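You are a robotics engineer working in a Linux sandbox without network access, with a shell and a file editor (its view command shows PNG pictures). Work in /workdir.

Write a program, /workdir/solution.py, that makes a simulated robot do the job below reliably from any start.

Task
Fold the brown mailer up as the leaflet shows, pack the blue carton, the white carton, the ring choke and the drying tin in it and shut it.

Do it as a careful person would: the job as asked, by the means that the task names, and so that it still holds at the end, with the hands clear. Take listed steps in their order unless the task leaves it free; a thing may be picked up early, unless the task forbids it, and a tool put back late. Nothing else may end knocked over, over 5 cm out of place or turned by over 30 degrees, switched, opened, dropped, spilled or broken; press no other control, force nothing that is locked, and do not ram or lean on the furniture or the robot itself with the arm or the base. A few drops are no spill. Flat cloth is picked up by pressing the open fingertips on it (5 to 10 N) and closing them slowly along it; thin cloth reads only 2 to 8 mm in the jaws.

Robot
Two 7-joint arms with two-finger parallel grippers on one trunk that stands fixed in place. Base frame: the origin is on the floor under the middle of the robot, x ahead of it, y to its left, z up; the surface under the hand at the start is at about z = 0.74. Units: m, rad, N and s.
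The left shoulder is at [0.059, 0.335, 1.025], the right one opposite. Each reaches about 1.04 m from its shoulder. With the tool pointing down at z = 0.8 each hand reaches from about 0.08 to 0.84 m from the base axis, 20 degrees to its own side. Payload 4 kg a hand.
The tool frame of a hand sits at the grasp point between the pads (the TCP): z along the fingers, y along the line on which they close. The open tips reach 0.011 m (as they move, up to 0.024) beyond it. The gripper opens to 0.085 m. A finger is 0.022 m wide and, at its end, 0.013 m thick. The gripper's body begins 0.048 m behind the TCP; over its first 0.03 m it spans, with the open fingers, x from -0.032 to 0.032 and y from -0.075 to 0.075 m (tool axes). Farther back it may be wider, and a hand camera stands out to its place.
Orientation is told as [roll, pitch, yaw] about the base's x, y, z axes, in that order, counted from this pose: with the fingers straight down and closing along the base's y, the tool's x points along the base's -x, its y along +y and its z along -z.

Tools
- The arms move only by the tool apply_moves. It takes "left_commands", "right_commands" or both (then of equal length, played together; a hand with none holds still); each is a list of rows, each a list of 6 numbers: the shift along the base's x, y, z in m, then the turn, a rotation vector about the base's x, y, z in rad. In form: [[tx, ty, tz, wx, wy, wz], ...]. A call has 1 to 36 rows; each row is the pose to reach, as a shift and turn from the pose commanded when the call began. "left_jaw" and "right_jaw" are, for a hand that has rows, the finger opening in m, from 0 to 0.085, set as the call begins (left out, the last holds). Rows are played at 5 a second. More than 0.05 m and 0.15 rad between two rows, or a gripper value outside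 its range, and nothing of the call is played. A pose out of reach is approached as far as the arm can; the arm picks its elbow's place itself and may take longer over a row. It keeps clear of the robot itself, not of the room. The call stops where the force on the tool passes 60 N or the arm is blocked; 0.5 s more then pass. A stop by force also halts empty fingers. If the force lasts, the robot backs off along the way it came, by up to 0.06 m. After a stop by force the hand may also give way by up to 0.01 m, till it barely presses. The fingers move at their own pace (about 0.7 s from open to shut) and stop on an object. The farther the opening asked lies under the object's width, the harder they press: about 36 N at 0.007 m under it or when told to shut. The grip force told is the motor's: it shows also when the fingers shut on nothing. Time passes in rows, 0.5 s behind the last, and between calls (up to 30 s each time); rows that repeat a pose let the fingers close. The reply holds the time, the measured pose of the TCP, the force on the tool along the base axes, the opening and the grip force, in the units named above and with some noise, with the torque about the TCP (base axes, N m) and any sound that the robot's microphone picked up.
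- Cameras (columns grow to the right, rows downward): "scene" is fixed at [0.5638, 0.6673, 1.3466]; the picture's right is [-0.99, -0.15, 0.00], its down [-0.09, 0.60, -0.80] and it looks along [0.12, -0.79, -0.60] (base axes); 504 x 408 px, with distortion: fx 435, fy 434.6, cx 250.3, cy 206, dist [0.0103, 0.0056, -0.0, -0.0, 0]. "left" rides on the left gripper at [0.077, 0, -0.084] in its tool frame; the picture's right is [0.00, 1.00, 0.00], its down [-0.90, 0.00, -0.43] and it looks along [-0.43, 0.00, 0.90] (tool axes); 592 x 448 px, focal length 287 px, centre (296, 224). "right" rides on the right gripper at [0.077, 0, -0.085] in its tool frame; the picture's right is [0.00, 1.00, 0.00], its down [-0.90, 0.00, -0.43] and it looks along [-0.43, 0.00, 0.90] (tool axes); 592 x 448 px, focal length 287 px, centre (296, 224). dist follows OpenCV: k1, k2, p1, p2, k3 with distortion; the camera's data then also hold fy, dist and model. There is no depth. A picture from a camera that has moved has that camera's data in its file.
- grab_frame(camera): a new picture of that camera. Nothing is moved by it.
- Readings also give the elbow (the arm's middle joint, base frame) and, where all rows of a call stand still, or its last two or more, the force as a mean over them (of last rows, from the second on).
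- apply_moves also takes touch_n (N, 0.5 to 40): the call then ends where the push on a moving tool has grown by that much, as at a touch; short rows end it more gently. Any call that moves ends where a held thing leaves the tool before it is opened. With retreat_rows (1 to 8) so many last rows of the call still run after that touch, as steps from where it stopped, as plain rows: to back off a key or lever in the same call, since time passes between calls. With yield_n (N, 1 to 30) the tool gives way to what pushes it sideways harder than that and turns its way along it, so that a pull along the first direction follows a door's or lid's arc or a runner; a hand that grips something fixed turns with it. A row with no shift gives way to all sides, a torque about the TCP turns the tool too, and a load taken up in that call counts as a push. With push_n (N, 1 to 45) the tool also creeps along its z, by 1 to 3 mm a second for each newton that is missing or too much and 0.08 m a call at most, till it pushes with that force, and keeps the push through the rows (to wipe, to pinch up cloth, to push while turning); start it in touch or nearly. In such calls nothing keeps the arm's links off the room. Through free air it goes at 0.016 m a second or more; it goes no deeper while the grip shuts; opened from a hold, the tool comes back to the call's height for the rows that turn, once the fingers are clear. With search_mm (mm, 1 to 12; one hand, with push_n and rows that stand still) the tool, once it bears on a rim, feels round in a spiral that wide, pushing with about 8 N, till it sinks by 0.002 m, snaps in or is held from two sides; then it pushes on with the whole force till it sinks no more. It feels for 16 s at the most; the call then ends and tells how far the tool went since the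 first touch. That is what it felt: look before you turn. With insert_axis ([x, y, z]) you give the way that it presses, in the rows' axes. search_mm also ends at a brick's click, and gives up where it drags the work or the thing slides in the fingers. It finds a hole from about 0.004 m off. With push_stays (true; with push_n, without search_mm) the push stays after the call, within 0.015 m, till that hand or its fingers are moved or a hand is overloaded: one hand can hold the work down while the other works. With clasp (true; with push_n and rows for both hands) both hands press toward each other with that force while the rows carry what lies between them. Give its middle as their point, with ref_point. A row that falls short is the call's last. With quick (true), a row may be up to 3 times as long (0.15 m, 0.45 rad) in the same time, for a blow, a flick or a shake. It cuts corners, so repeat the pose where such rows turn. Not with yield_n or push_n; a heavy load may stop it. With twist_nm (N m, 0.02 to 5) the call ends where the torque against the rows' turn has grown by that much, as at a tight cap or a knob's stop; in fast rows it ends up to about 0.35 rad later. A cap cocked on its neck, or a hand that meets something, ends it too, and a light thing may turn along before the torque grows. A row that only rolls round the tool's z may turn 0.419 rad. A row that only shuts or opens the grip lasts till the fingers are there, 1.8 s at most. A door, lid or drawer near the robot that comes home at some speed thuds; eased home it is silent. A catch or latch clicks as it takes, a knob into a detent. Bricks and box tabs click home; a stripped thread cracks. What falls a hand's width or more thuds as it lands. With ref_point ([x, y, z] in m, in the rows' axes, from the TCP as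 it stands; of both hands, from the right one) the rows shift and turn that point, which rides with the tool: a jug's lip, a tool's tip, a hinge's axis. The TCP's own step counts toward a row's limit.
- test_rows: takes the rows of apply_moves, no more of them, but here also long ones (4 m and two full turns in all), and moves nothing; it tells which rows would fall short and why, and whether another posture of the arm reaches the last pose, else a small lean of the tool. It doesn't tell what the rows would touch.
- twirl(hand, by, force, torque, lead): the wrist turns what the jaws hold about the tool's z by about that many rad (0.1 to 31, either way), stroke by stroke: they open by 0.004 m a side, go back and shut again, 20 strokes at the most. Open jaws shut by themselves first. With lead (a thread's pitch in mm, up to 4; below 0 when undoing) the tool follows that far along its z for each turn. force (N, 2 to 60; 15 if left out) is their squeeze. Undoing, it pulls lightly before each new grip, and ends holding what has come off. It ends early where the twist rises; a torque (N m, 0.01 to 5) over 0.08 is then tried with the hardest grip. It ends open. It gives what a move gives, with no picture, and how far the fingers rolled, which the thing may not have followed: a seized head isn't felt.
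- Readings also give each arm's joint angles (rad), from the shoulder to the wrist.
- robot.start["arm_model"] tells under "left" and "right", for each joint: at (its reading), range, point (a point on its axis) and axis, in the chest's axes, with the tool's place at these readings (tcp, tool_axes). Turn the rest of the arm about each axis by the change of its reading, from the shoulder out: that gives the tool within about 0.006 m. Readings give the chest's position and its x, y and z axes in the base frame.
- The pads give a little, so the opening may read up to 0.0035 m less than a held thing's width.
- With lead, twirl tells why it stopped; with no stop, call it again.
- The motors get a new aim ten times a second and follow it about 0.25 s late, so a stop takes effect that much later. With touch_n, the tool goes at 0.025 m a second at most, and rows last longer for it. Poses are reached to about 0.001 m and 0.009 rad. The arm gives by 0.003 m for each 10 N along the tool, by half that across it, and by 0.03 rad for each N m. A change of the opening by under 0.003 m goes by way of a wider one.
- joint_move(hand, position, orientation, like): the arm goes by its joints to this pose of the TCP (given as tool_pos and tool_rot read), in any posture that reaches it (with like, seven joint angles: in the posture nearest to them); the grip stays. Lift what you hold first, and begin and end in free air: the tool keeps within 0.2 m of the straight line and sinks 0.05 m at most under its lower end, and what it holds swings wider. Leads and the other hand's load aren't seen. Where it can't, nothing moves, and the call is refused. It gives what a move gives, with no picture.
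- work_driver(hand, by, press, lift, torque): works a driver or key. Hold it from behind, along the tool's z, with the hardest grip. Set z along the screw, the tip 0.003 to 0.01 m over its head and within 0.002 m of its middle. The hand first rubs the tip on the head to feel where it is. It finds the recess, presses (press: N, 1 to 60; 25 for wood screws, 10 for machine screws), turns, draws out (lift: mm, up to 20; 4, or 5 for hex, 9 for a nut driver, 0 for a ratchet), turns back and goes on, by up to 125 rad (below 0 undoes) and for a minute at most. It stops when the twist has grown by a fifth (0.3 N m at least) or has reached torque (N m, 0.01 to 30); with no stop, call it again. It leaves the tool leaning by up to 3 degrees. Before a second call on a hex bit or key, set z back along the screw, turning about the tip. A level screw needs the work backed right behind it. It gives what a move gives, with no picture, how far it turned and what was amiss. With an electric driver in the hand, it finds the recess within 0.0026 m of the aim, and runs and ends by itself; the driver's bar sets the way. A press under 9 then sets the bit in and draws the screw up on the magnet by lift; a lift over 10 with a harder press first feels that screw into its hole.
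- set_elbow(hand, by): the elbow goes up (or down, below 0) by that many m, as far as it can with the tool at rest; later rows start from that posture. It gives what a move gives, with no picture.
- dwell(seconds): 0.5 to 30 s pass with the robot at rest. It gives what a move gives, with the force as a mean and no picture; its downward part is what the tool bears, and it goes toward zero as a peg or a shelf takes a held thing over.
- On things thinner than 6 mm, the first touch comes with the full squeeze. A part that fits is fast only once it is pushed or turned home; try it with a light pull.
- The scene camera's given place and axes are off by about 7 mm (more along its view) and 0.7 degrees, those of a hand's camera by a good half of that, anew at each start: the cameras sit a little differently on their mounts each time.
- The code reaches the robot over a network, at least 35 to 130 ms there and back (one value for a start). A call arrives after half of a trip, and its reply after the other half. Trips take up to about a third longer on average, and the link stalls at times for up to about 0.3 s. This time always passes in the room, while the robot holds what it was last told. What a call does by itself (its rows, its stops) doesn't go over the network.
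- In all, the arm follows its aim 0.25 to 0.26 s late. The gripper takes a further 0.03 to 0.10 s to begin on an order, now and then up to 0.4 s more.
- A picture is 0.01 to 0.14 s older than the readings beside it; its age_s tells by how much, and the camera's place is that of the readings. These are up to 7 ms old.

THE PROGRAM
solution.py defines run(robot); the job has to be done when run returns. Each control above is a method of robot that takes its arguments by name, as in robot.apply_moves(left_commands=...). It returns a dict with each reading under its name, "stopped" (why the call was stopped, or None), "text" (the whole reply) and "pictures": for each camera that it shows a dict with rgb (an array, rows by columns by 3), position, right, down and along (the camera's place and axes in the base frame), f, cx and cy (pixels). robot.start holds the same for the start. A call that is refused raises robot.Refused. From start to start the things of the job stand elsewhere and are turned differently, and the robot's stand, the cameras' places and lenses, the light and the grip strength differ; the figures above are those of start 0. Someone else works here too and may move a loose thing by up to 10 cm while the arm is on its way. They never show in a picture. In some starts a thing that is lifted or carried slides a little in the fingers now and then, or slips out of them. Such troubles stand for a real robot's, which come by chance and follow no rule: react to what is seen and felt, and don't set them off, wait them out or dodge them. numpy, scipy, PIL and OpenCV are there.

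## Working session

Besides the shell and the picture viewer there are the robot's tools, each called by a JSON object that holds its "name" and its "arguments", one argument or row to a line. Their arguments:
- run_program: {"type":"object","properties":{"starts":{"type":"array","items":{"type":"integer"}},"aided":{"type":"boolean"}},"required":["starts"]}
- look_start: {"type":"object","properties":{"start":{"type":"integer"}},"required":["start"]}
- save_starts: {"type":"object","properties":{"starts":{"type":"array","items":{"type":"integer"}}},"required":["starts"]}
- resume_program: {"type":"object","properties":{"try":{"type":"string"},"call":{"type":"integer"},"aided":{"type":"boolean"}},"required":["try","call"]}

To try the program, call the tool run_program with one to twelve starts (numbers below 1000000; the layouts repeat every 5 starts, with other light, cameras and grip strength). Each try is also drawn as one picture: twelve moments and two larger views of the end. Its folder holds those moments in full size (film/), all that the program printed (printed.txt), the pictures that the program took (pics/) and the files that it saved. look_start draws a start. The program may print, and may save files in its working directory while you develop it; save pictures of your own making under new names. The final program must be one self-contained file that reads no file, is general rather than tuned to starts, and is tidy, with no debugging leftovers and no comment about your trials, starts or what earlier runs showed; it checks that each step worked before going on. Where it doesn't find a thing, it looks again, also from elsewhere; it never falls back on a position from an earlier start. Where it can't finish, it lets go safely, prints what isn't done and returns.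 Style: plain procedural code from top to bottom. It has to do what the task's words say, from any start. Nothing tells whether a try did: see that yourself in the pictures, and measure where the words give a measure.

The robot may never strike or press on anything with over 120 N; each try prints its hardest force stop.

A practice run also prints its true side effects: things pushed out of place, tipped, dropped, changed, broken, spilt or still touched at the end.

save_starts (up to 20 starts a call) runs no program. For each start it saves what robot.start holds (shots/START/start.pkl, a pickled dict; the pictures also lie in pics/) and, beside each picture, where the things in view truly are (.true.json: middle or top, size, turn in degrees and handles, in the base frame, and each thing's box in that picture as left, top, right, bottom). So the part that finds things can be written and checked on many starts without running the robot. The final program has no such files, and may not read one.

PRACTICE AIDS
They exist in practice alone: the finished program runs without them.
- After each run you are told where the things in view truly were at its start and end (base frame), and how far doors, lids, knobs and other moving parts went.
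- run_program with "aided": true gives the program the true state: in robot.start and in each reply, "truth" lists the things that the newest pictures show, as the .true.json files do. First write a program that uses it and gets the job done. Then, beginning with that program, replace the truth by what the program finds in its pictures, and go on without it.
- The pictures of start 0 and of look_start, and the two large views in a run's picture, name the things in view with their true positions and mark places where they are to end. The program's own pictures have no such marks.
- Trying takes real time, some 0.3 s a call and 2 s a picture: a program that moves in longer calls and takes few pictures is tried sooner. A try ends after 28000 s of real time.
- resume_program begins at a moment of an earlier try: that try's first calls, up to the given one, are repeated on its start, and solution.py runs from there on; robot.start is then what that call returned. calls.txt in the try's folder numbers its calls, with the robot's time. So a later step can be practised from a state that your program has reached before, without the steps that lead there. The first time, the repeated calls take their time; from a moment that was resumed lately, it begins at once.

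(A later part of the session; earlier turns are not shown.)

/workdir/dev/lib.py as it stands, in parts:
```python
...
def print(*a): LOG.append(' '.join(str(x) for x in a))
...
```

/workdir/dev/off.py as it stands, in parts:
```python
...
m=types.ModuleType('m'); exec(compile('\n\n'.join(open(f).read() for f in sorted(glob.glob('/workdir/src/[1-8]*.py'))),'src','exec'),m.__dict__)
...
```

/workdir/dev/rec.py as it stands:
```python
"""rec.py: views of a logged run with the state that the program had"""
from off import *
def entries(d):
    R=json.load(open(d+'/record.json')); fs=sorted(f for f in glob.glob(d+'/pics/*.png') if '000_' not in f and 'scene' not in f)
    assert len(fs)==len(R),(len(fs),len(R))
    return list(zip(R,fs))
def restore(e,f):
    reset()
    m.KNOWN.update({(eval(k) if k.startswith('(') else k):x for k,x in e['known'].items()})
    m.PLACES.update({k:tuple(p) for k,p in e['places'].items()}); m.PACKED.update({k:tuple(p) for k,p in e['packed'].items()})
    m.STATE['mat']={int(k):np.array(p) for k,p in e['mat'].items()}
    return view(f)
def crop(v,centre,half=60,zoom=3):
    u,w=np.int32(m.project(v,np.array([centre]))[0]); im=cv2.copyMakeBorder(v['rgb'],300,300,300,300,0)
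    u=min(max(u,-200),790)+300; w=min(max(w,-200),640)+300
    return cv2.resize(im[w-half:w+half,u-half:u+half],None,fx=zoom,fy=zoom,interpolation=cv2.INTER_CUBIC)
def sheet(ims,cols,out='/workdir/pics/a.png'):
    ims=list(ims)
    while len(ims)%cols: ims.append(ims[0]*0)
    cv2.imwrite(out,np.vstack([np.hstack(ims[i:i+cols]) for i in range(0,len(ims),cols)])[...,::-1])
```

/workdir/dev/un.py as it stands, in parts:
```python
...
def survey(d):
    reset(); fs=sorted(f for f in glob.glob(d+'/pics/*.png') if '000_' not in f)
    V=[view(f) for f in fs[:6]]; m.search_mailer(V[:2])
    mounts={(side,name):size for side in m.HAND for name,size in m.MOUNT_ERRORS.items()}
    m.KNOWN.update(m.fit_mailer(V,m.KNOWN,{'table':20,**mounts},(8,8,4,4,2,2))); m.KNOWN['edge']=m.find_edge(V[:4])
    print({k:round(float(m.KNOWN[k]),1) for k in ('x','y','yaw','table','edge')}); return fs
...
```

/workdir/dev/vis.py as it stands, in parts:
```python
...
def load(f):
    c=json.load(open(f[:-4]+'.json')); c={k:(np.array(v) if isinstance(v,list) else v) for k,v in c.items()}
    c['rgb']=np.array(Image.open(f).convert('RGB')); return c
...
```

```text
truly, at the start (base frame, m): brown mailer middle [0.608, -0.044, 0.741], turned -81.0 degrees; blue carton middle [0.581, -0.362, 0.751], turned -110.0 degrees; brown mailer inside top [0.612, -0.043, 0.743], turned -81.0 degrees; white carton middle [0.77, 0.188, 0.751], turned -76.0 degrees; ring choke middle [0.559, 0.285, 0.75], turned -83.0 degrees; drying tin middle [0.793, -0.295, 0.75], turned -68.0 degrees; brown mailer right front ear middle [0.542, -0.178, 0.741], turned to -0.0 degrees (shut 90.0, open 0.0); brown mailer left inner wall middle [0.576, 0.145, 0.741], turned to 0.0 degrees (shut 90.0, open 0.0); brown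 mailer left wall top middle [0.582, 0.114, 0.741], turned to 0.0 degrees (shut 90.0, open 0.0); brown mailer right inner wall middle [0.639, -0.233, 0.741], turned to 0.0 degrees (shut 90.0, open 0.0); brown mailer left front ear middle [0.502, 0.061, 0.741], turned to -0.0 degrees (shut 90.0, open 0.0); brown mailer right wall top middle [0.634, -0.202, 0.741], turned to 0.0 degrees (shut 90.0, open 0.0); brown mailer left outer wall middle [0.587, 0.082, 0.741], turned to -0.0 degrees (shut 90.0, open 0.0); brown mailer right outer wall middle [0.629, -0.17, 0.741], turned to -0.0 degrees (shut 90.0, open 0.0); brown mailer front wall middle [0.521, -0.058, 0.741], turned to 0.0 degrees (shut 90.0, open 0.0); brown mailer left back ear middle [0.673, 0.09, 0.741], turned to 0.0 degrees (shut 90.0, open 0.0)
truly, at the end (base frame, m): brown mailer right wall top middle [0.558, -0.097, 0.799], turned to 92.5 degrees (shut 90.0, open 0.0); brown mailer left wall top middle [0.557, 0.093, 0.799], turned to 93.1 degrees (shut 90.0, open 0.0); brown mailer left outer wall middle [0.557, 0.097, 0.771], turned to 89.5 degrees (shut 90.0, open 0.0); brown mailer right outer wall middle [0.558, -0.1, 0.771], turned to 89.5 degrees (shut 90.0, open 0.0); brown mailer left lid wing middle [0.557, 0.086, 0.776], turned to 88.9 degrees (shut 90.0, open 0.0); brown mailer right lid wing middle [0.558, -0.089, 0.776], turned to 88.9 degrees (shut 90.0, open 0.0); brown mailer right inner wall middle [0.558, -0.093, 0.771], turned to 86.8 degrees (shut 90.0, open 0.0); brown mailer lid middle [0.558, -0.002, 0.797], turned to 91.0 degrees (shut 90.0, open 0.0); brown mailer back wall middle [0.616, -0.001, 0.771], turned to 91.3 degrees (shut 90.0, open 0.0); brown mailer tuck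 flap middle [0.501, -0.002, 0.769], turned to 88.5 degrees (shut 90.0, open 0.0); brown mailer front wall middle [0.497, -0.002, 0.77], turned to 87.5 degrees (shut 90.0, open 0.0)
truly, parts that move: brown mailer right front ear turns from 90 (shut) to 0 (open) degrees: -0 at the start, -0 to 159.3 on the way, 89.5 at the end; brown mailer left inner wall turns from 90 (shut) to 0 (open) degrees: 0 at the start, 0 to 109.2 on the way, 86.2 at the end; brown mailer left wall top turns from 90 (shut) to 0 (open) degrees: 0 at the start, -0.2 to 98.9 on the way, 93.1 at the end; brown mailer right inner wall turns from 90 (shut) to 0 (open) degrees: 0 at the start, 0 to 109.1 on the way, 86.8 at the end; brown mailer left front ear turns from 90 (shut) to 0 (open) degrees: -0 at the start, -0 to 156.9 on the way, 89.5 at the end; brown mailer right wall top turns from 90 (shut) to 0 (open) degrees: 0 at the start, 0 to 99 on the way, 92.5 at the end; brown mailer left outer wall turns from 90 (shut) to 0 (open) degrees: -0 at the start, -0.1 to 90.5 on the way, 89.5 at the end; brown mailer right outer wall turns from 90 (shut) to 0 (open) degrees: -0 at the start, -0.1 to 90.5 on the way, 89.5 at the end
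Trying to pack the blue carton: the blue carton slipped out of the fingers.
Trying to pack the white carton: the fingers missed the white carton.
Trying to pack the ring choke: the ring choke slipped out of the fingers.
The mailer is folded, packed and shut.

start 18067: the program ran to its end; ended at 804 s after 359 calls; force stops 0; side effects: none; picture: runs/056_start18067/film.png
truly, at the start (base frame, m): brown mailer middle [0.602, 0.003, 0.741], turned -96.0 degrees; blue carton middle [0.609, -0.319, 0.751], turned -85.0 degrees; brown mailer inside top [0.606, 0.003, 0.743], turned -96.0 degrees; white carton middle [0.649, 0.29, 0.751], turned -58.0 degrees; ring choke middle [0.727, 0.218, 0.75], turned -57.0 degrees; drying tin middle [0.731, -0.297, 0.75], turned -84.0 degrees; brown mailer left front ear middle [0.529, 0.133, 0.741], turned to -0.0 degrees (shut 90.0, open 0.0); brown mailer right inner wall middle [0.581, -0.187, 0.741], turned to 0.0 degrees (shut 90.0, open 0.0); brown mailer right wall top middle [0.585, -0.156, 0.741], turned to 0.0 degrees (shut 90.0, open 0.0); brown mailer right front ear middle [0.503, -0.108, 0.741], turned to -0.0 degrees (shut 90.0, open 0.0); brown mailer left wall top middle [0.62, 0.162, 0.741], turned to 0.0 degrees (shut 90.0, open 0.0); brown mailer left outer wall middle [0.616, 0.13, 0.741], turned to -0.0 degrees (shut 90.0, open 0.0); brown mailer left inner wall middle [0.623, 0.194, 0.741], turned to 0.0 degrees (shut 90.0, open 0.0); brown mailer right outer wall middle [0.588, -0.124, 0.741], turned to -0.0 degrees (shut 90.0, open 0.0); brown mailer front wall middle [0.515, 0.013, 0.741], turned to 0.0 degrees (shut 90.0, open 0.0); brown mailer left back ear middle [0.702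, 0.114, 0.741], turned to 0.0 degrees (shut 90.0, open 0.0)
truly, at the end (base frame, m): brown mailer left wall top middle [0.564, 0.096, 0.799], turned to 93.1 degrees (shut 90.0, open 0.0); brown mailer right wall top middle [0.558, -0.094, 0.799], turned to 93.1 degrees (shut 90.0, open 0.0); brown mailer left outer wall middle [0.564, 0.099, 0.771], turned to 89.5 degrees (shut 90.0, open 0.0); brown mailer right outer wall middle [0.557, -0.098, 0.771], turned to 89.5 degrees (shut 90.0, open 0.0); brown mailer left lid wing middle [0.563, 0.088, 0.777], turned to 90.4 degrees (shut 90.0, open 0.0); brown mailer left inner wall middle [0.564, 0.092, 0.771], turned to 86.2 degrees (shut 90.0, open 0.0); brown mailer right lid wing middle [0.557, -0.087, 0.777], turned to 88.9 degrees (shut 90.0, open 0.0); brown mailer right inner wall middle [0.558, -0.091, 0.771], turned to 86.1 degrees (shut 90.0, open 0.0); brown mailer lid middle [0.561, 0.001, 0.798], turned to 90.1 degrees (shut 90.0, open 0.0); brown mailer back wall middle [0.619, -0.001, 0.771], turned to 91.3 degrees (shut 90.0, open 0.0); brown mailer tuck flap middle [0.504, 0.003, 0.771], turned to 89.4 degrees (shut 90.0, open 0.0); brown mailer front wall middle [0.5, 0.003, 0.77], turned to 87.3 degrees (shut 90.0, open 0.0)
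truly, parts that move: brown mailer left front ear turns from 90 (shut) to 0 (open) degrees: -0 at the start, -0 to 160.6 on the way, 89.5 at the end; brown mailer right inner wall turns from 90 (shut) to 0 (open) degrees: 0 at the start, 0 to 104.5 on the way, 86.1 at the end; brown mailer right wall top turns from 90 (shut) to 0 (open) degrees: 0 at the start, -0.1 to 99.1 on the way, 93.1 at the end; brown mailer right front ear turns from 90 (shut) to 0 (open) degrees: -0 at the start, -0 to 155.5 on the way, 89.5 at the end; brown mailer left wall top turns from 90 (shut) to 0 (open) degrees: 0 at the start, -0.1 to 99 on the way, 93.1 at the end; brown mailer left outer wall turns from 90 (shut) to 0 (open) degrees: -0 at the start, -0 to 90.4 on the way, 89.5 at the end; brown mailer left inner wall turns from 90 (shut) to 0 (open) degrees: 0 at the start, 0 to 110 on the way, 86.2 at the end; brown mailer right outer wall turns from 90 (shut) to 0 (open) degrees: -0 at the start, -0.1 to 90.5 on the way, 89.5 at the end
The mailer is folded, packed and shut.

start 19068: the program ran to its end; ended at 834 s after 368 calls; force stops 0; side effects: none; picture: runs/056_start19068/film.png
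truly, at the start (base frame, m): brown mailer middle [0.608, 0.032, 0.741], turned -82.0 degrees; blue carton middle [0.524, -0.219, 0.751], turned -78.0 degrees; brown mailer inside top [0.612, 0.033, 0.743], turned -82.0 degrees; white carton middle [0.835, 0.248, 0.751], turned -58.0 degrees; ring choke middle [0.612, 0.37, 0.75], turned -106.0 degrees; drying tin middle [0.772, -0.231, 0.75], turned -69.0 degrees; brown mailer right front ear middle [0.538, -0.099, 0.741], turned to -0.0 degrees (shut 90.0, open 0.0); brown mailer right wall top middle [0.629, -0.126, 0.741], turned to 0.0 degrees (shut 90.0, open 0.0); brown mailer right inner wall middle [0.634, -0.158, 0.741], turned to 0.0 degrees (shut 90.0, open 0.0); brown mailer right outer wall middle [0.625, -0.094, 0.741], turned to -0.0 degrees (shut 90.0, open 0.0); brown mailer left front ear middle [0.505, 0.14, 0.741], turned to -0.0 degrees (shut 90.0, open 0.0); brown mailer left inner wall middle [0.582, 0.222, 0.741], turned to 0.0 degrees (shut 90.0, open 0.0); brown mailer left wall top middle [0.586, 0.191, 0.741], turned to 0.0 degrees (shut 90.0, open 0.0); brown mailer left outer wall middle [0.59, 0.159, 0.741], turned to -0.0 degrees (shut 90.0, open 0.0); brown mailer front wall middle [0.521, 0.02, 0.741], turned to 0.0 degrees (shut 90.0, open 0.0); brown mailer right back ear middle [0.71, -0.076, 0.741], turned to 0.0 degrees (shut 90.0, open 0.0)
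truly, at the end (base frame, m): brown mailer left wall top middle [0.556, 0.099, 0.799], turned to 92.9 degrees (shut 90.0, open 0.0); brown mailer right wall top middle [0.555, -0.091, 0.799], turned to 92.6 degrees (shut 90.0, open 0.0); brown mailer left outer wall middle [0.556, 0.103, 0.771], turned to 89.5 degrees (shut 90.0, open 0.0); brown mailer right outer wall middle [0.555, -0.094, 0.771], turned to 89.5 degrees (shut 90.0, open 0.0); brown mailer left lid wing middle [0.556, 0.091, 0.776], turned to 88.9 degrees (shut 90.0, open 0.0); brown mailer right lid wing middle [0.555, -0.083, 0.776], turned to 88.9 degrees (shut 90.0, open 0.0); brown mailer right inner wall middle [0.555, -0.087, 0.771], turned to 86.7 degrees (shut 90.0, open 0.0); brown mailer lid middle [0.556, 0.004, 0.797], turned to 90.7 degrees (shut 90.0, open 0.0); brown mailer back wall middle [0.614, 0.004, 0.771], turned to 91.3 degrees (shut 90.0, open 0.0); brown mailer tuck flap middle [0.499, 0.004, 0.77], turned to 88.8 degrees (shut 90.0, open 0.0); brown mailer front wall middle [0.495, 0.004, 0.77], turned to 87.0 degrees (shut 90.0, open 0.0)
truly, parts that move: brown mailer right front ear turns from 90 (shut) to 0 (open) degrees: -0 at the start, -0 to 160.3 on the way, 89.5 at the end; brown mailer right wall top turns from 90 (shut) to 0 (open) degrees: 0 at the start, -0.1 to 99.2 on the way, 92.6 at the end; brown mailer right inner wall turns from 90 (shut) to 0 (open) degrees: 0 at the start, 0 to 109.7 on the way, 86.7 at the end; brown mailer right outer wall turns from 90 (shut) to 0 (open) degrees: -0 at the start, -0.1 to 90.5 on the way, 89.5 at the end; brown mailer left front ear turns from 90 (shut) to 0 (open) degrees: -0 at the start, -0 to 158.2 on the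 way, 89.5 at the end; brown mailer left inner wall turns from 90 (shut) to 0 (open) degrees: 0 at the start, 0 to 109.3 on the way, 86.4 at the end; brown mailer left wall top turns from 90 (shut) to 0 (open) degrees: 0 at the start, -0.1 to 98.9 on the way, 92.9 at the end; brown mailer left outer wall turns from 90 (shut) to 0 (open) degrees: -0 at the start, -0.1 to 90.5 on the way, 89.5 at the end
The mailer is folded, packed and shut.

start 20069: the program ran to its end; ended at 827 s after 373 calls; force stops 0; side effects: none; picture: runs/056_start20069/film.png
truly, at the start (base frame, m): brown mailer middle [0.623, -0.05, 0.741], turned -75.0 degrees; blue carton middle [0.657, -0.327, 0.751], turned -86.0 degrees; brown mailer inside top [0.627, -0.049, 0.743], turned -75.0 degrees; white carton middle [0.665, 0.294, 0.751], turned -85.0 degrees; ring choke middle [0.595, 0.333, 0.75], turned -82.0 degrees; drying tin middle [0.754, -0.321, 0.75], turned -123.0 degrees; brown mailer right front ear middle [0.572, -0.19, 0.741], turned to -0.0 degrees (shut 90.0, open 0.0); brown mailer front wall middle [0.538, -0.074, 0.741], turned to 0.0 degrees (shut 90.0, open 0.0); brown mailer right wall top middle [0.666, -0.205, 0.741], turned to 0.0 degrees (shut 90.0, open 0.0); brown mailer right outer wall middle [0.657, -0.173, 0.741], turned to -0.0 degrees (shut 90.0, open 0.0); brown mailer right inner wall middle [0.674, -0.235, 0.741], turned to 0.0 degrees (shut 90.0, open 0.0); brown mailer left front ear middle [0.507, 0.043, 0.741], turned to -0.0 degrees (shut 90.0, open 0.0); brown mailer left inner wall middle [0.572, 0.134, 0.741], turned to 0.0 degrees (shut 90.0, open 0.0); brown mailer left wall top middle [0.58, 0.104, 0.741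], turned to 0.0 degrees (shut 90.0, open 0.0); brown mailer left outer wall middle [0.589, 0.072, 0.741], turned to -0.0 degrees (shut 90.0, open 0.0); brown mailer right back ear middle [0.739, -0.144, 0.741], turned to 0.0 degrees (shut 90.0, open 0.0)
truly, at the end (base frame, m): brown mailer right wall top middle [0.56, -0.103, 0.799], turned to 92.6 degrees (shut 90.0, open 0.0); brown mailer left wall top middle [0.558, 0.088, 0.799], turned to 92.9 degrees (shut 90.0, open 0.0); brown mailer left outer wall middle [0.558, 0.091, 0.771], turned to 89.5 degrees (shut 90.0, open 0.0); brown mailer right outer wall middle [0.56, -0.106, 0.771], turned to 89.5 degrees (shut 90.0, open 0.0); brown mailer left lid wing middle [0.558, 0.08, 0.776], turned to 88.9 degrees (shut 90.0, open 0.0); brown mailer right lid wing middle [0.56, -0.095, 0.776], turned to 88.9 degrees (shut 90.0, open 0.0); brown mailer right inner wall middle [0.56, -0.099, 0.771], turned to 86.7 degrees (shut 90.0, open 0.0); brown mailer lid middle [0.559, -0.007, 0.797], turned to 91.0 degrees (shut 90.0, open 0.0); brown mailer back wall middle [0.617, -0.007, 0.771], turned to 91.3 degrees (shut 90.0, open 0.0); brown mailer tuck flap middle [0.503, -0.008, 0.769], turned to 88.5 degrees (shut 90.0, open 0.0); brown mailer front wall middle [0.499, -0.008, 0.77], turned to 87.3 degrees (shut 90.0, open 0.0)
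truly, parts that move: brown mailer right front ear turns from 90 (shut) to 0 (open) degrees: -0 at the start, -0 to 159.3 on the way, 89.5 at the end; brown mailer front wall turns from 90 (shut) to 0 (open) degrees: 0 at the start, -3.7 to 123.7 on the way, 87.3 at the end; brown mailer right wall top turns from 90 (shut) to 0 (open) degrees: 0 at the start, -0.1 to 99.1 on the way, 92.6 at the end; brown mailer right outer wall turns from 90 (shut) to 0 (open) degrees: -0 at the start, -0 to 90.5 on the way, 89.5 at the end; brown mailer right inner wall turns from 90 (shut) to 0 (open) degrees: 0 at the start, 0 to 109.5 on the way, 86.7 at the end; brown mailer left front ear turns from 90 (shut) to 0 (open) degrees: -0 at the start, -0 to 159.2 on the way, 89.5 at the end; brown mailer left inner wall turns from 90 (shut) to 0 (open) degrees: 0 at the start, 0 to 109.7 on the way, 86.3 at the end; brown mailer left wall top turns from 90 (shut) to 0 (open) degrees: 0 at the start, -0.2 to 99 on the way, 92.9 at the end
Trying to pack the ring choke: the fingers missed the ring choke.
The mailer is folded, packed and shut.

start 21070: the program ran to its end; ended at 890 s after 380 calls; force stops 0; side effects: none; picture: runs/056_start21070/film.png
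truly, at the start (base frame, m): brown mailer middle [0.61, -0.041, 0.741], turned -94.0 degrees; blue carton middle [0.639, -0.344, 0.751], turned -59.0 degrees; brown mailer inside top [0.614, -0.042, 0.743], turned -94.0 degrees; white carton middle [0.7, 0.284, 0.751], turned -94.0 degrees; ring choke middle [0.54, 0.218, 0.75], turned -106.0 degrees; drying tin middle [0.724, -0.274, 0.75], turned -81.0 degrees; brown mailer right front ear middle [0.514, -0.156, 0.741], turned to -0.0 degrees (shut 90.0, open 0.0); brown mailer right inner wall middle [0.596, -0.233, 0.741], turned to 0.0 degrees (shut 90.0, open 0.0); brown mailer right wall top middle [0.598, -0.201, 0.741], turned to 0.0 degrees (shut 90.0, open 0.0); brown mailer right outer wall middle [0.6, -0.169, 0.741], turned to -0.0 degrees (shut 90.0, open 0.0); brown mailer left front ear middle [0.532, 0.086, 0.741], turned to -0.0 degrees (shut 90.0, open 0.0); brown mailer front wall middle [0.522, -0.035, 0.741], turned to 0.0 degrees (shut 90.0, open 0.0); brown mailer right back ear middle [0.687, -0.168, 0.741], turned to 0.0 degrees (shut 90.0, open 0.0); brown mailer left inner wall middle [0.623, 0.15, 0.741], turned to 0.0 degrees (shut 90.0, open 0.0); brown mailer left wall top middle [0.621, 0.118, 0.741], turned to 0.0 degrees (shut 90.0, open 0.0); brown mailer left outer wall middle [0.619, 0.086, 0.741], turned to -0.0 degrees (shut 90.0, open 0.0)
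truly, at the end (base frame, m): brown mailer left wall top middle [0.552, 0.096, 0.799], turned to 93.1 degrees (shut 90.0, open 0.0); brown mailer right wall top middle [0.556, -0.094, 0.799], turned to 92.3 degrees (shut 90.0, open 0.0); brown mailer left outer wall middle [0.552, 0.1, 0.771], turned to 89.5 degrees (shut 90.0, open 0.0); brown mailer right outer wall middle [0.556, -0.097, 0.771], turned to 89.5 degrees (shut 90.0, open 0.0); brown mailer left lid wing middle [0.552, 0.088, 0.776], turned to 89.1 degrees (shut 90.0, open 0.0); brown mailer right lid wing middle [0.556, -0.086, 0.776], turned to 88.9 degrees (shut 90.0, open 0.0); brown mailer right inner wall middle [0.556, -0.09, 0.771], turned to 87.0 degrees (shut 90.0, open 0.0); brown mailer lid middle [0.554, 0.001, 0.797], turned to 91.0 degrees (shut 90.0, open 0.0); brown mailer back wall middle [0.612, 0.002, 0.771], turned to 91.3 degrees (shut 90.0, open 0.0); brown mailer tuck flap middle [0.497, 0.0, 0.769], turned to 88.5 degrees (shut 90.0, open 0.0); brown mailer front wall middle [0.494, 0.0, 0.77], turned to 87.4 degrees (shut 90.0, open 0.0)
truly, parts that move: brown mailer right front ear turns from 90 (shut) to 0 (open) degrees: -0 at the start, -0 to 158.9 on the way, 89.5 at the end; brown mailer right inner wall turns from 90 (shut) to 0 (open) degrees: 0 at the start, 0 to 109.7 on the way, 87 at the end; brown mailer right wall top turns from 90 (shut) to 0 (open) degrees: 0 at the start, -0.1 to 99.2 on the way, 92.3 at the end; brown mailer right outer wall turns from 90 (shut) to 0 (open) degrees: -0 at the start, -0 to 90.5 on the way, 89.5 at the end; brown mailer left front ear turns from 90 (shut) to 0 (open) degrees: -0 at the start, -0 to 157.7 on the way, 89.5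 at the end; brown mailer front wall turns from 90 (shut) to 0 (open) degrees: 0 at the start, -3.7 to 121.4 on the way, 87.4 at the end; brown mailer right back ear turns from 90 (shut) to 0 (open) degrees: 0 at the start, -1.1 to 152.9 on the way, 89.5 at the end; brown mailer left inner wall turns from 90 (shut) to 0 (open) degrees: 0 at the start, 0 to 108.6 on the way, 86.2 at the end
Trying to fold up the back wall: the back wall stands at 0 degrees.
The mailer is folded, packed and shut.

start 22071: the program ran to its end; ended at 912 s after 427 calls; force stops 0; side effects: none; picture: runs/056_start22071/film.png
truly, at the start (base frame, m): brown mailer middle [0.608, -0.044, 0.741], turned -81.0 degrees; blue carton middle [0.581, -0.362, 0.751], turned -110.0 degrees; brown mailer inside top [0.612, -0.043, 0.743], turned -81.0 degrees; white carton middle [0.77, 0.188, 0.751], turned -76.0 degrees; ring choke middle [0.559, 0.285, 0.75], turned -83.0 degrees; drying tin middle [0.793, -0.295, 0.75], turned -68.0 degrees; brown mailer right front ear middle [0.542, -0.178, 0.741], turned to -0.0 degrees (shut 90.0, open 0.0); brown mailer right wall top middle [0.634, -0.202, 0.741], turned to 0.0 degrees (shut 90.0, open 0.0); brown mailer right inner wall middle [0.639, -0.233, 0.741], turned to 0.0 degrees (shut 90.0, open 0.0); brown mailer right outer wall middle [0.629, -0.17, 0.741], turned to -0.0 degrees (shut 90.0, open 0.0); brown mailer front wall middle [0.521, -0.058, 0.741], turned to 0.0 degrees (shut 90.0, open 0.0); brown mailer left front ear middle [0.502, 0.061, 0.741], turned to -0.0 degrees (shut 90.0, open 0.0); brown mailer left inner wall middle [0.576, 0.145, 0.741], turned to 0.0 degrees (shut 90.0, open 0.0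); brown mailer left wall top middle [0.582, 0.114, 0.741], turned to 0.0 degrees (shut 90.0, open 0.0); brown mailer left outer wall middle [0.587, 0.082, 0.741], turned to -0.0 degrees (shut 90.0, open 0.0); brown mailer right back ear middle [0.713, -0.149, 0.741], turned to 0.0 degrees (shut 90.0, open 0.0)
truly, at the end (base frame, m): brown mailer middle [0.553, -0.011, 0.741], turned -81.0 degrees; blue carton middle [0.564, -0.066, 0.754], turned 14.0 degrees; brown mailer inside top [0.557, -0.011, 0.743], turned -81.0 degrees; white carton middle [0.545, 0.046, 0.754], turned 5.0 degrees; ring choke middle [0.532, -0.014, 0.753], turned -88.0 degrees; drying tin middle [0.577, -0.005, 0.753], turned -31.0 degrees; brown mailer left lid wing middle [0.587, 0.093, 0.859], turned to 60.3 degrees (shut 90.0, open 0.0); brown mailer right lid wing middle [0.613, -0.089, 0.859], turned to 93.6 degrees (shut 90.0, open 0.0); brown mailer right wall top middle [0.567, -0.106, 0.8], turned to 89.7 degrees (shut 90.0, open 0.0); brown mailer left wall top middle [0.538, 0.083, 0.799], turned to 91.0 degrees (shut 90.0, open 0.0); brown mailer right outer wall middle [0.568, -0.109, 0.771], turned to 89.5 degrees (shut 90.0, open 0.0); brown mailer right back ear middle [0.603, -0.1, 0.772], turned to 89.5 degrees (shut 90.0, open 0.0); brown mailer left outer wall middle [0.538, 0.086, 0.771], turned to 89.5 degrees (shut 90.0, open 0.0); brown mailer right inner wall middle [0.567, -0.102, 0.771], turned to 89.6 degrees (shut 90.0, open 0.0); brown mailer left back ear middle [0.573, 0.088, 0.772], turned to 89.5 degrees (shut 90.0, open 0.0); brown mailer right front ear middle [0.534, -0.111, 0.77], turned to 89.5 degrees (shut 90.0, open 0.0)
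truly, parts that move: brown mailer right front ear turns from 90 (shut) to 0 (open) degrees: -0 at the start, -0 to 159 on the way, 89.5 at the end; brown mailer right wall top turns from 90 (shut) to 0 (open) degrees: 0 at the start, 0 to 91 on the way, 89.7 at the end; brown mailer right inner wall turns from 90 (shut) to 0 (open) degrees: 0 at the start, 0 to 109.5 on the way, 89.6 at the end; brown mailer right outer wall turns from 90 (shut) to 0 (open) degrees: -0 at the start, -0.1 to 90.5 on the way, 89.5 at the end; brown mailer front wall turns from 90 (shut) to 0 (open) degrees: 0 at the start, -5.2 to 121.6 on the way, 87.7 at the end; brown mailer left front ear turns from 90 (shut) to 0 (open) degrees: -0 at the start, -0 to 158.6 on the way, 89.5 at the end; brown mailer left inner wall turns from 90 (shut) to 0 (open) degrees: 0 at the start, 0 to 109.5 on the way, 88.3 at the end; brown mailer left wall top turns from 90 (shut) to 0 (open) degrees: 0 at the start, -0.2 to 91.7 on the way, 91 at the end
Trying to fold in the right wing: the right wing stands at 19 degrees.
Trying to fold in the right wing: the right wing stands at 19 degrees.
Trying to fold in the right wing: the right wing stands at 18 degrees.
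Trying to fold in the right wing: the right wing stands at 17 degrees.
Trying to fold in the right wing: the right wing stands at 17 degrees.
Not done: fold in the right wing, fold in the left wing, shut the lid.
```

```bash
cd /workdir; ls runs/056_start22071 runs/056_start22071/film; ls runs/056_start22071/pics | tail -40 | tr '\n' ' '; sed -n 270,345p runs/056_start22071/calls.txt | cut -c1-60 | awk '{printf "%s %s %s; ", $1,$2,$4}'; cat dev/un.py
```

```text
runs/056_start22071:
calls.txt
film
film.png
pics
printed.txt
solution.py

runs/056_start22071/film:
00_0s.png
01_26s.png
02_64s.png
03_96s.png
04_152s.png
05_208s.png
06_297s.png
07_368s.png
08_512s.png
09_646s.png
10_841s.png
11_912s.png
376_left.json 376_left.png 377_right.json 377_right.png 393_left.json 393_left.png 394_right.json 394_right.png 396_left.json 396_left.png 397_right.json 397_right.png 414_left.json 414_left.png 415_right.json 415_right.png 417_left.json 417_left.png 418_right.json 418_right.png 434_left.json 434_left.png 435_right.json 435_right.png 438_left.json 438_left.png 439_right.json 439_right.png 455_left.json 455_left.png 456_right.json 456_right.png 458_left.json 458_left.png 459_right.json 459_right.png 476_left.json 476_left.png 477_right.json 477_right.png 270 600.4 apply_moves; 271 602.2 apply_moves; 272 610.0 apply_moves; 273 614.5 apply_moves; 274 619.5 apply_moves; 275 620.8 apply_moves; 276 622.0 apply_moves; 277 627.8 apply_moves; 278 629.6 apply_moves; 279 630.9 apply_moves; 280 632.1 apply_moves; 281 633.5 apply_moves; 282 635.5 apply_moves; 283 637.6 apply_moves; 284 638.8 apply_moves; 285 639.8 apply_moves; 286 645.6 apply_moves; 287 646.7 apply_moves; 288 646.8 grab_frame; 289 648.8 apply_moves; 290 652.6 apply_moves; 291 652.6 grab_frame; 292 652.8 grab_frame; 293 656.1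 apply_moves; 294 656.2 grab_frame; 295 656.3 grab_frame; 296 662.6 apply_moves; 297 662.6 grab_frame; 298 663.9 apply_moves; 299 666.3 apply_moves; 300 667.9 apply_moves; 301 672.2 apply_moves; 302 677.3 apply_moves; 303 678.7 apply_moves; 304 679.9 apply_moves; 305 681.0 apply_moves; 306 681.1 grab_frame; 307 683.2 apply_moves; 308 687.0 apply_moves; 309 687.1 grab_frame; 310 687.2 grab_frame; 311 690.3 apply_moves; 312 690.4 grab_frame; 313 690.5 grab_frame; 314 696.8 apply_moves; 315 696.9 grab_frame; 316 698.2 apply_moves; 317 700.5 apply_moves; 318 702.3 apply_moves; 319 707.1 apply_moves; 320 712.2 apply_moves; 321 713.5 apply_moves; 322 714.9 apply_moves; 323 716.2 apply_moves; 324 716.3 grab_frame; 325 718.3 apply_moves; 326 722.1 apply_moves; 327 722.2 grab_frame; 328 722.2 grab_frame; 329 725.3 apply_moves; 330 725.4 grab_frame; 331 725.5 grab_frame; 332 729.1 apply_moves; 333 731.5 apply_moves; 334 732.9 apply_moves; 335 734.7 apply_moves; 336 735.9 apply_moves; 337 738.4 apply_moves; 338 742.2 apply_moves; 339 744.8 apply_moves; 340 748.4 dwell; 341 750.8 apply_moves; 342 752.3 apply_moves; 343 753.3 apply_moves; 344 754.9 apply_moves; 345 758.5 apply_moves; """offline replay of the looks of an unaided run"""
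from off import *
def survey(d):
    reset(); fs=sorted(f for f in glob.glob(d+'/pics/*.png') if '000_' not in f)
    V=[view(f) for f in fs[:6]]; m.search_mailer(V[:2])
    mounts={(side,name):size for side in m.HAND for name,size in m.MOUNT_ERRORS.items()}
    m.KNOWN.update(m.fit_mailer(V,m.KNOWN,{'table':20,**mounts},(8,8,4,4,2,2))); m.KNOWN['edge']=m.find_edge(V[:4])
    print({k:round(float(m.KNOWN[k]),1) for k in ('x','y','yaw','table','edge')}); return fs
def look(d,n,expected,show=True):
    fs=sorted(f for f in glob.glob(d+'/pics/*.png') if int(os.path.basename(f)[:3])>=n)[:2]
    V=[view(f) for f in fs]; k=m.measure_mailer(V,expected); m.KNOWN.update(k)
    print(n,f'{m.misfit(V,k):.2f}',{a:round(float(k[a]),1) for a in ['x','y','yaw']+m.CREASES if k[a]}); return V
```

View /workdir/runs/056_start22071/film.png

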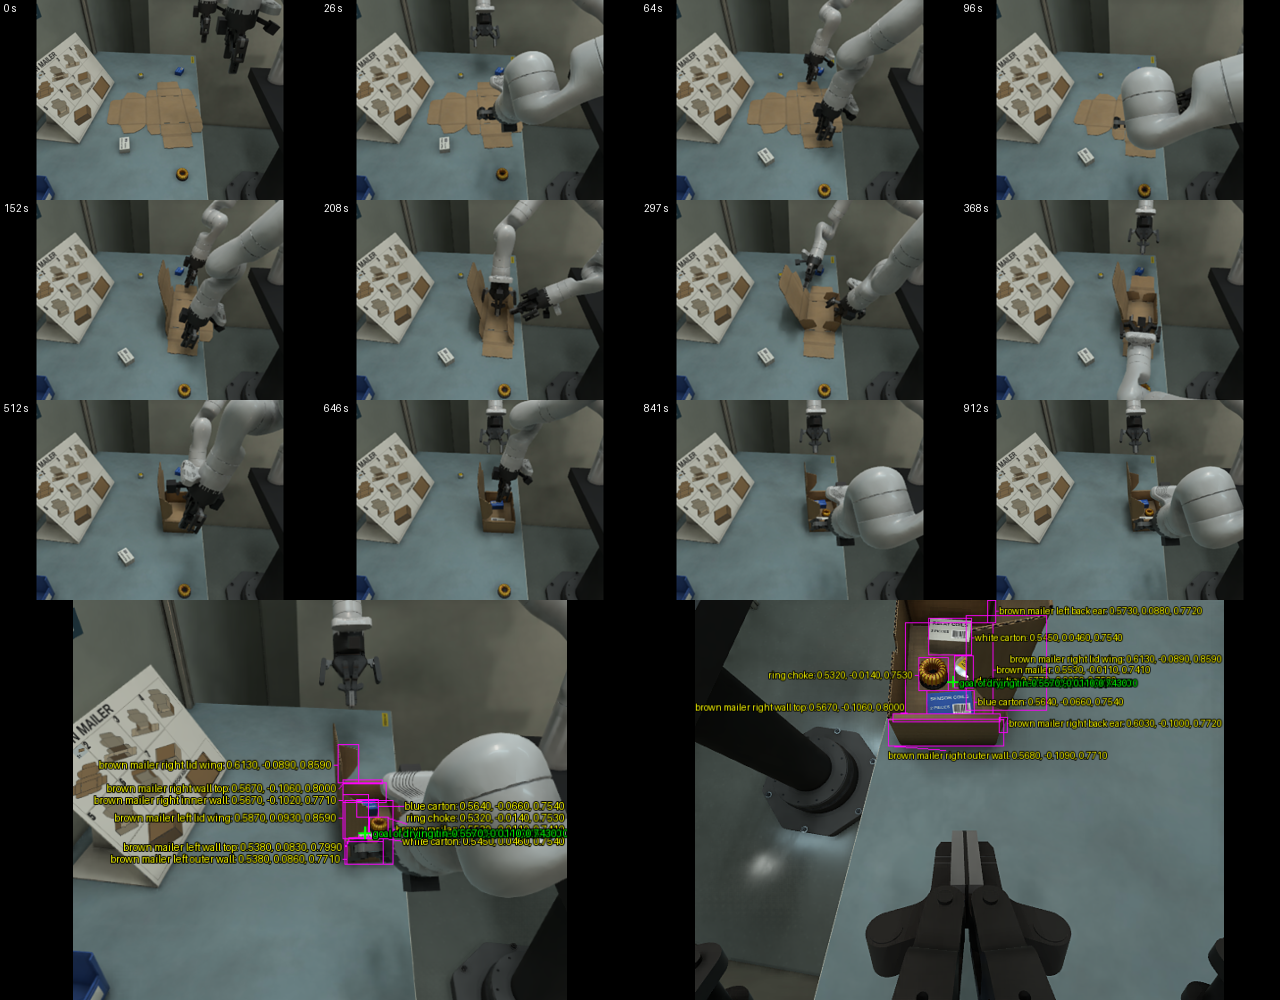

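```bash
cd /workdir && ls runs/056_start22071/pics/*.png | xargs -n1 basename | tr '\n' ' '; cat > /tmp/r1.py <<'P'
import sys; sys.path.insert(0,'/workdir/dev')
from un import *
d='/workdir/runs/056_start22071'
fs=survey(d)
K=m.KNOWN
print({k:round(float(v),2) for k,v in K.items() if isinstance(k,tuple)})
ims=[load(f)['rgb'] for f in fs if 372<=int(os.path.basename(f)[:3])<=397]
print(len(ims))
from rec import sheet
sheet([im[::-1,::-1] for im in ims[:6]],2)
P
python3 -W ignore /tmp/r1.py
```

```text
000_left.png 000_right.png 000_scene.png 005_left.png 006_right.png 011_left.png 012_right.png 014_left.png 015_right.png 021_left.png 033_left.png 050_left.png 051_right.png 059_left.png 060_right.png 082_left.png 083_right.png 091_left.png 092_right.png 111_left.png 112_right.png 136_left.png 137_right.png 163_left.png 164_right.png 184_left.png 185_right.png 194_right.png 224_left.png 225_right.png 242_left.png 243_right.png 277_left.png 278_right.png 280_right.png 301_right.png 304_left.png 305_right.png 307_left.png 308_right.png 310_left.png 332_left.png 335_left.png 336_right.png 338_left.png 339_right.png 341_left.png 351_left.png 354_left.png 355_right.png 357_left.png 358_right.png 360_right.png 370_right.png 373_left.png 374_right.png 376_left.png 377_right.png 393_left.png 394_right.png 396_left.png 397_right.png 414_left.png 415_right.png 417_left.png 418_right.png 434_left.png 435_right.png 438_left.png 439_right.png 455_left.png 456_right.png 458_left.png 459_right.png 476_left.png 477_right.png {'x': 607.5, 'y': -43.9, 'yaw': 9.7, 'table': 739.8, 'edge': 492.5}
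{(1, 'right'): 2.47, (1, 'down'): -3.27, (1, 'along'): 3.45, (1, 'pitch'): 0.03, (1, 'pan'): -0.01, (1, 'roll'): 0.0, (-1, 'right'): -3.72, (-1, 'down'): -0.17, (-1, 'along'): 4.28, (-1, 'pitch'): -0.33, (-1, 'pan'): 0.49, (-1, 'roll'): 0.15}
8
```

View /workdir/pics/a.png

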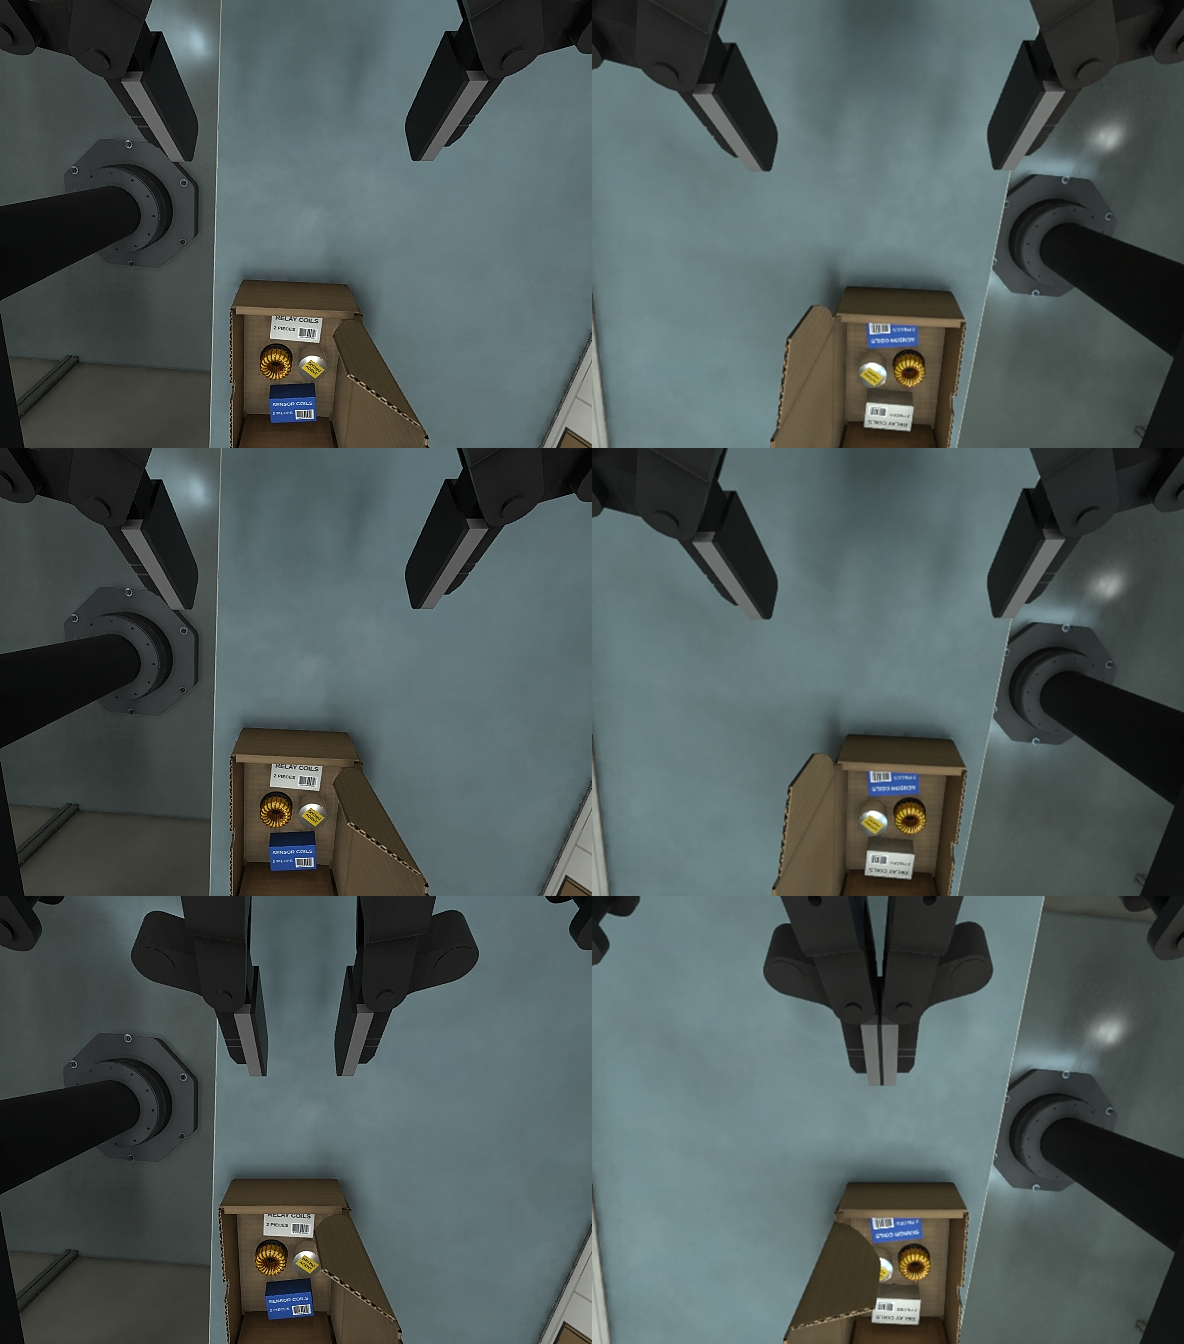

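```bash
cd /workdir && cat > /tmp/r2.py <<'P'
import sys; sys.path.insert(0,'/workdir/dev')
from rec import *
d=sys.argv[1]; ns=list(map(int,sys.argv[3:]))
fs=[glob.glob(f'{d}/pics/{n:03d}_*.png')[0] for n in ns]
sheet([cv2.resize(load(f)['rgb'][::-1,::-1][148:],None,fx=0.72,fy=0.72,interpolation=cv2.INTER_AREA) for f in fs],int(sys.argv[2]))
P
python3 -W ignore /tmp/r2.py runs/056_start22071 3 82 91 111 136 163 184 224 242 277 83 92 112 137 164 185 225 243 278
```

```text
(no output)
```

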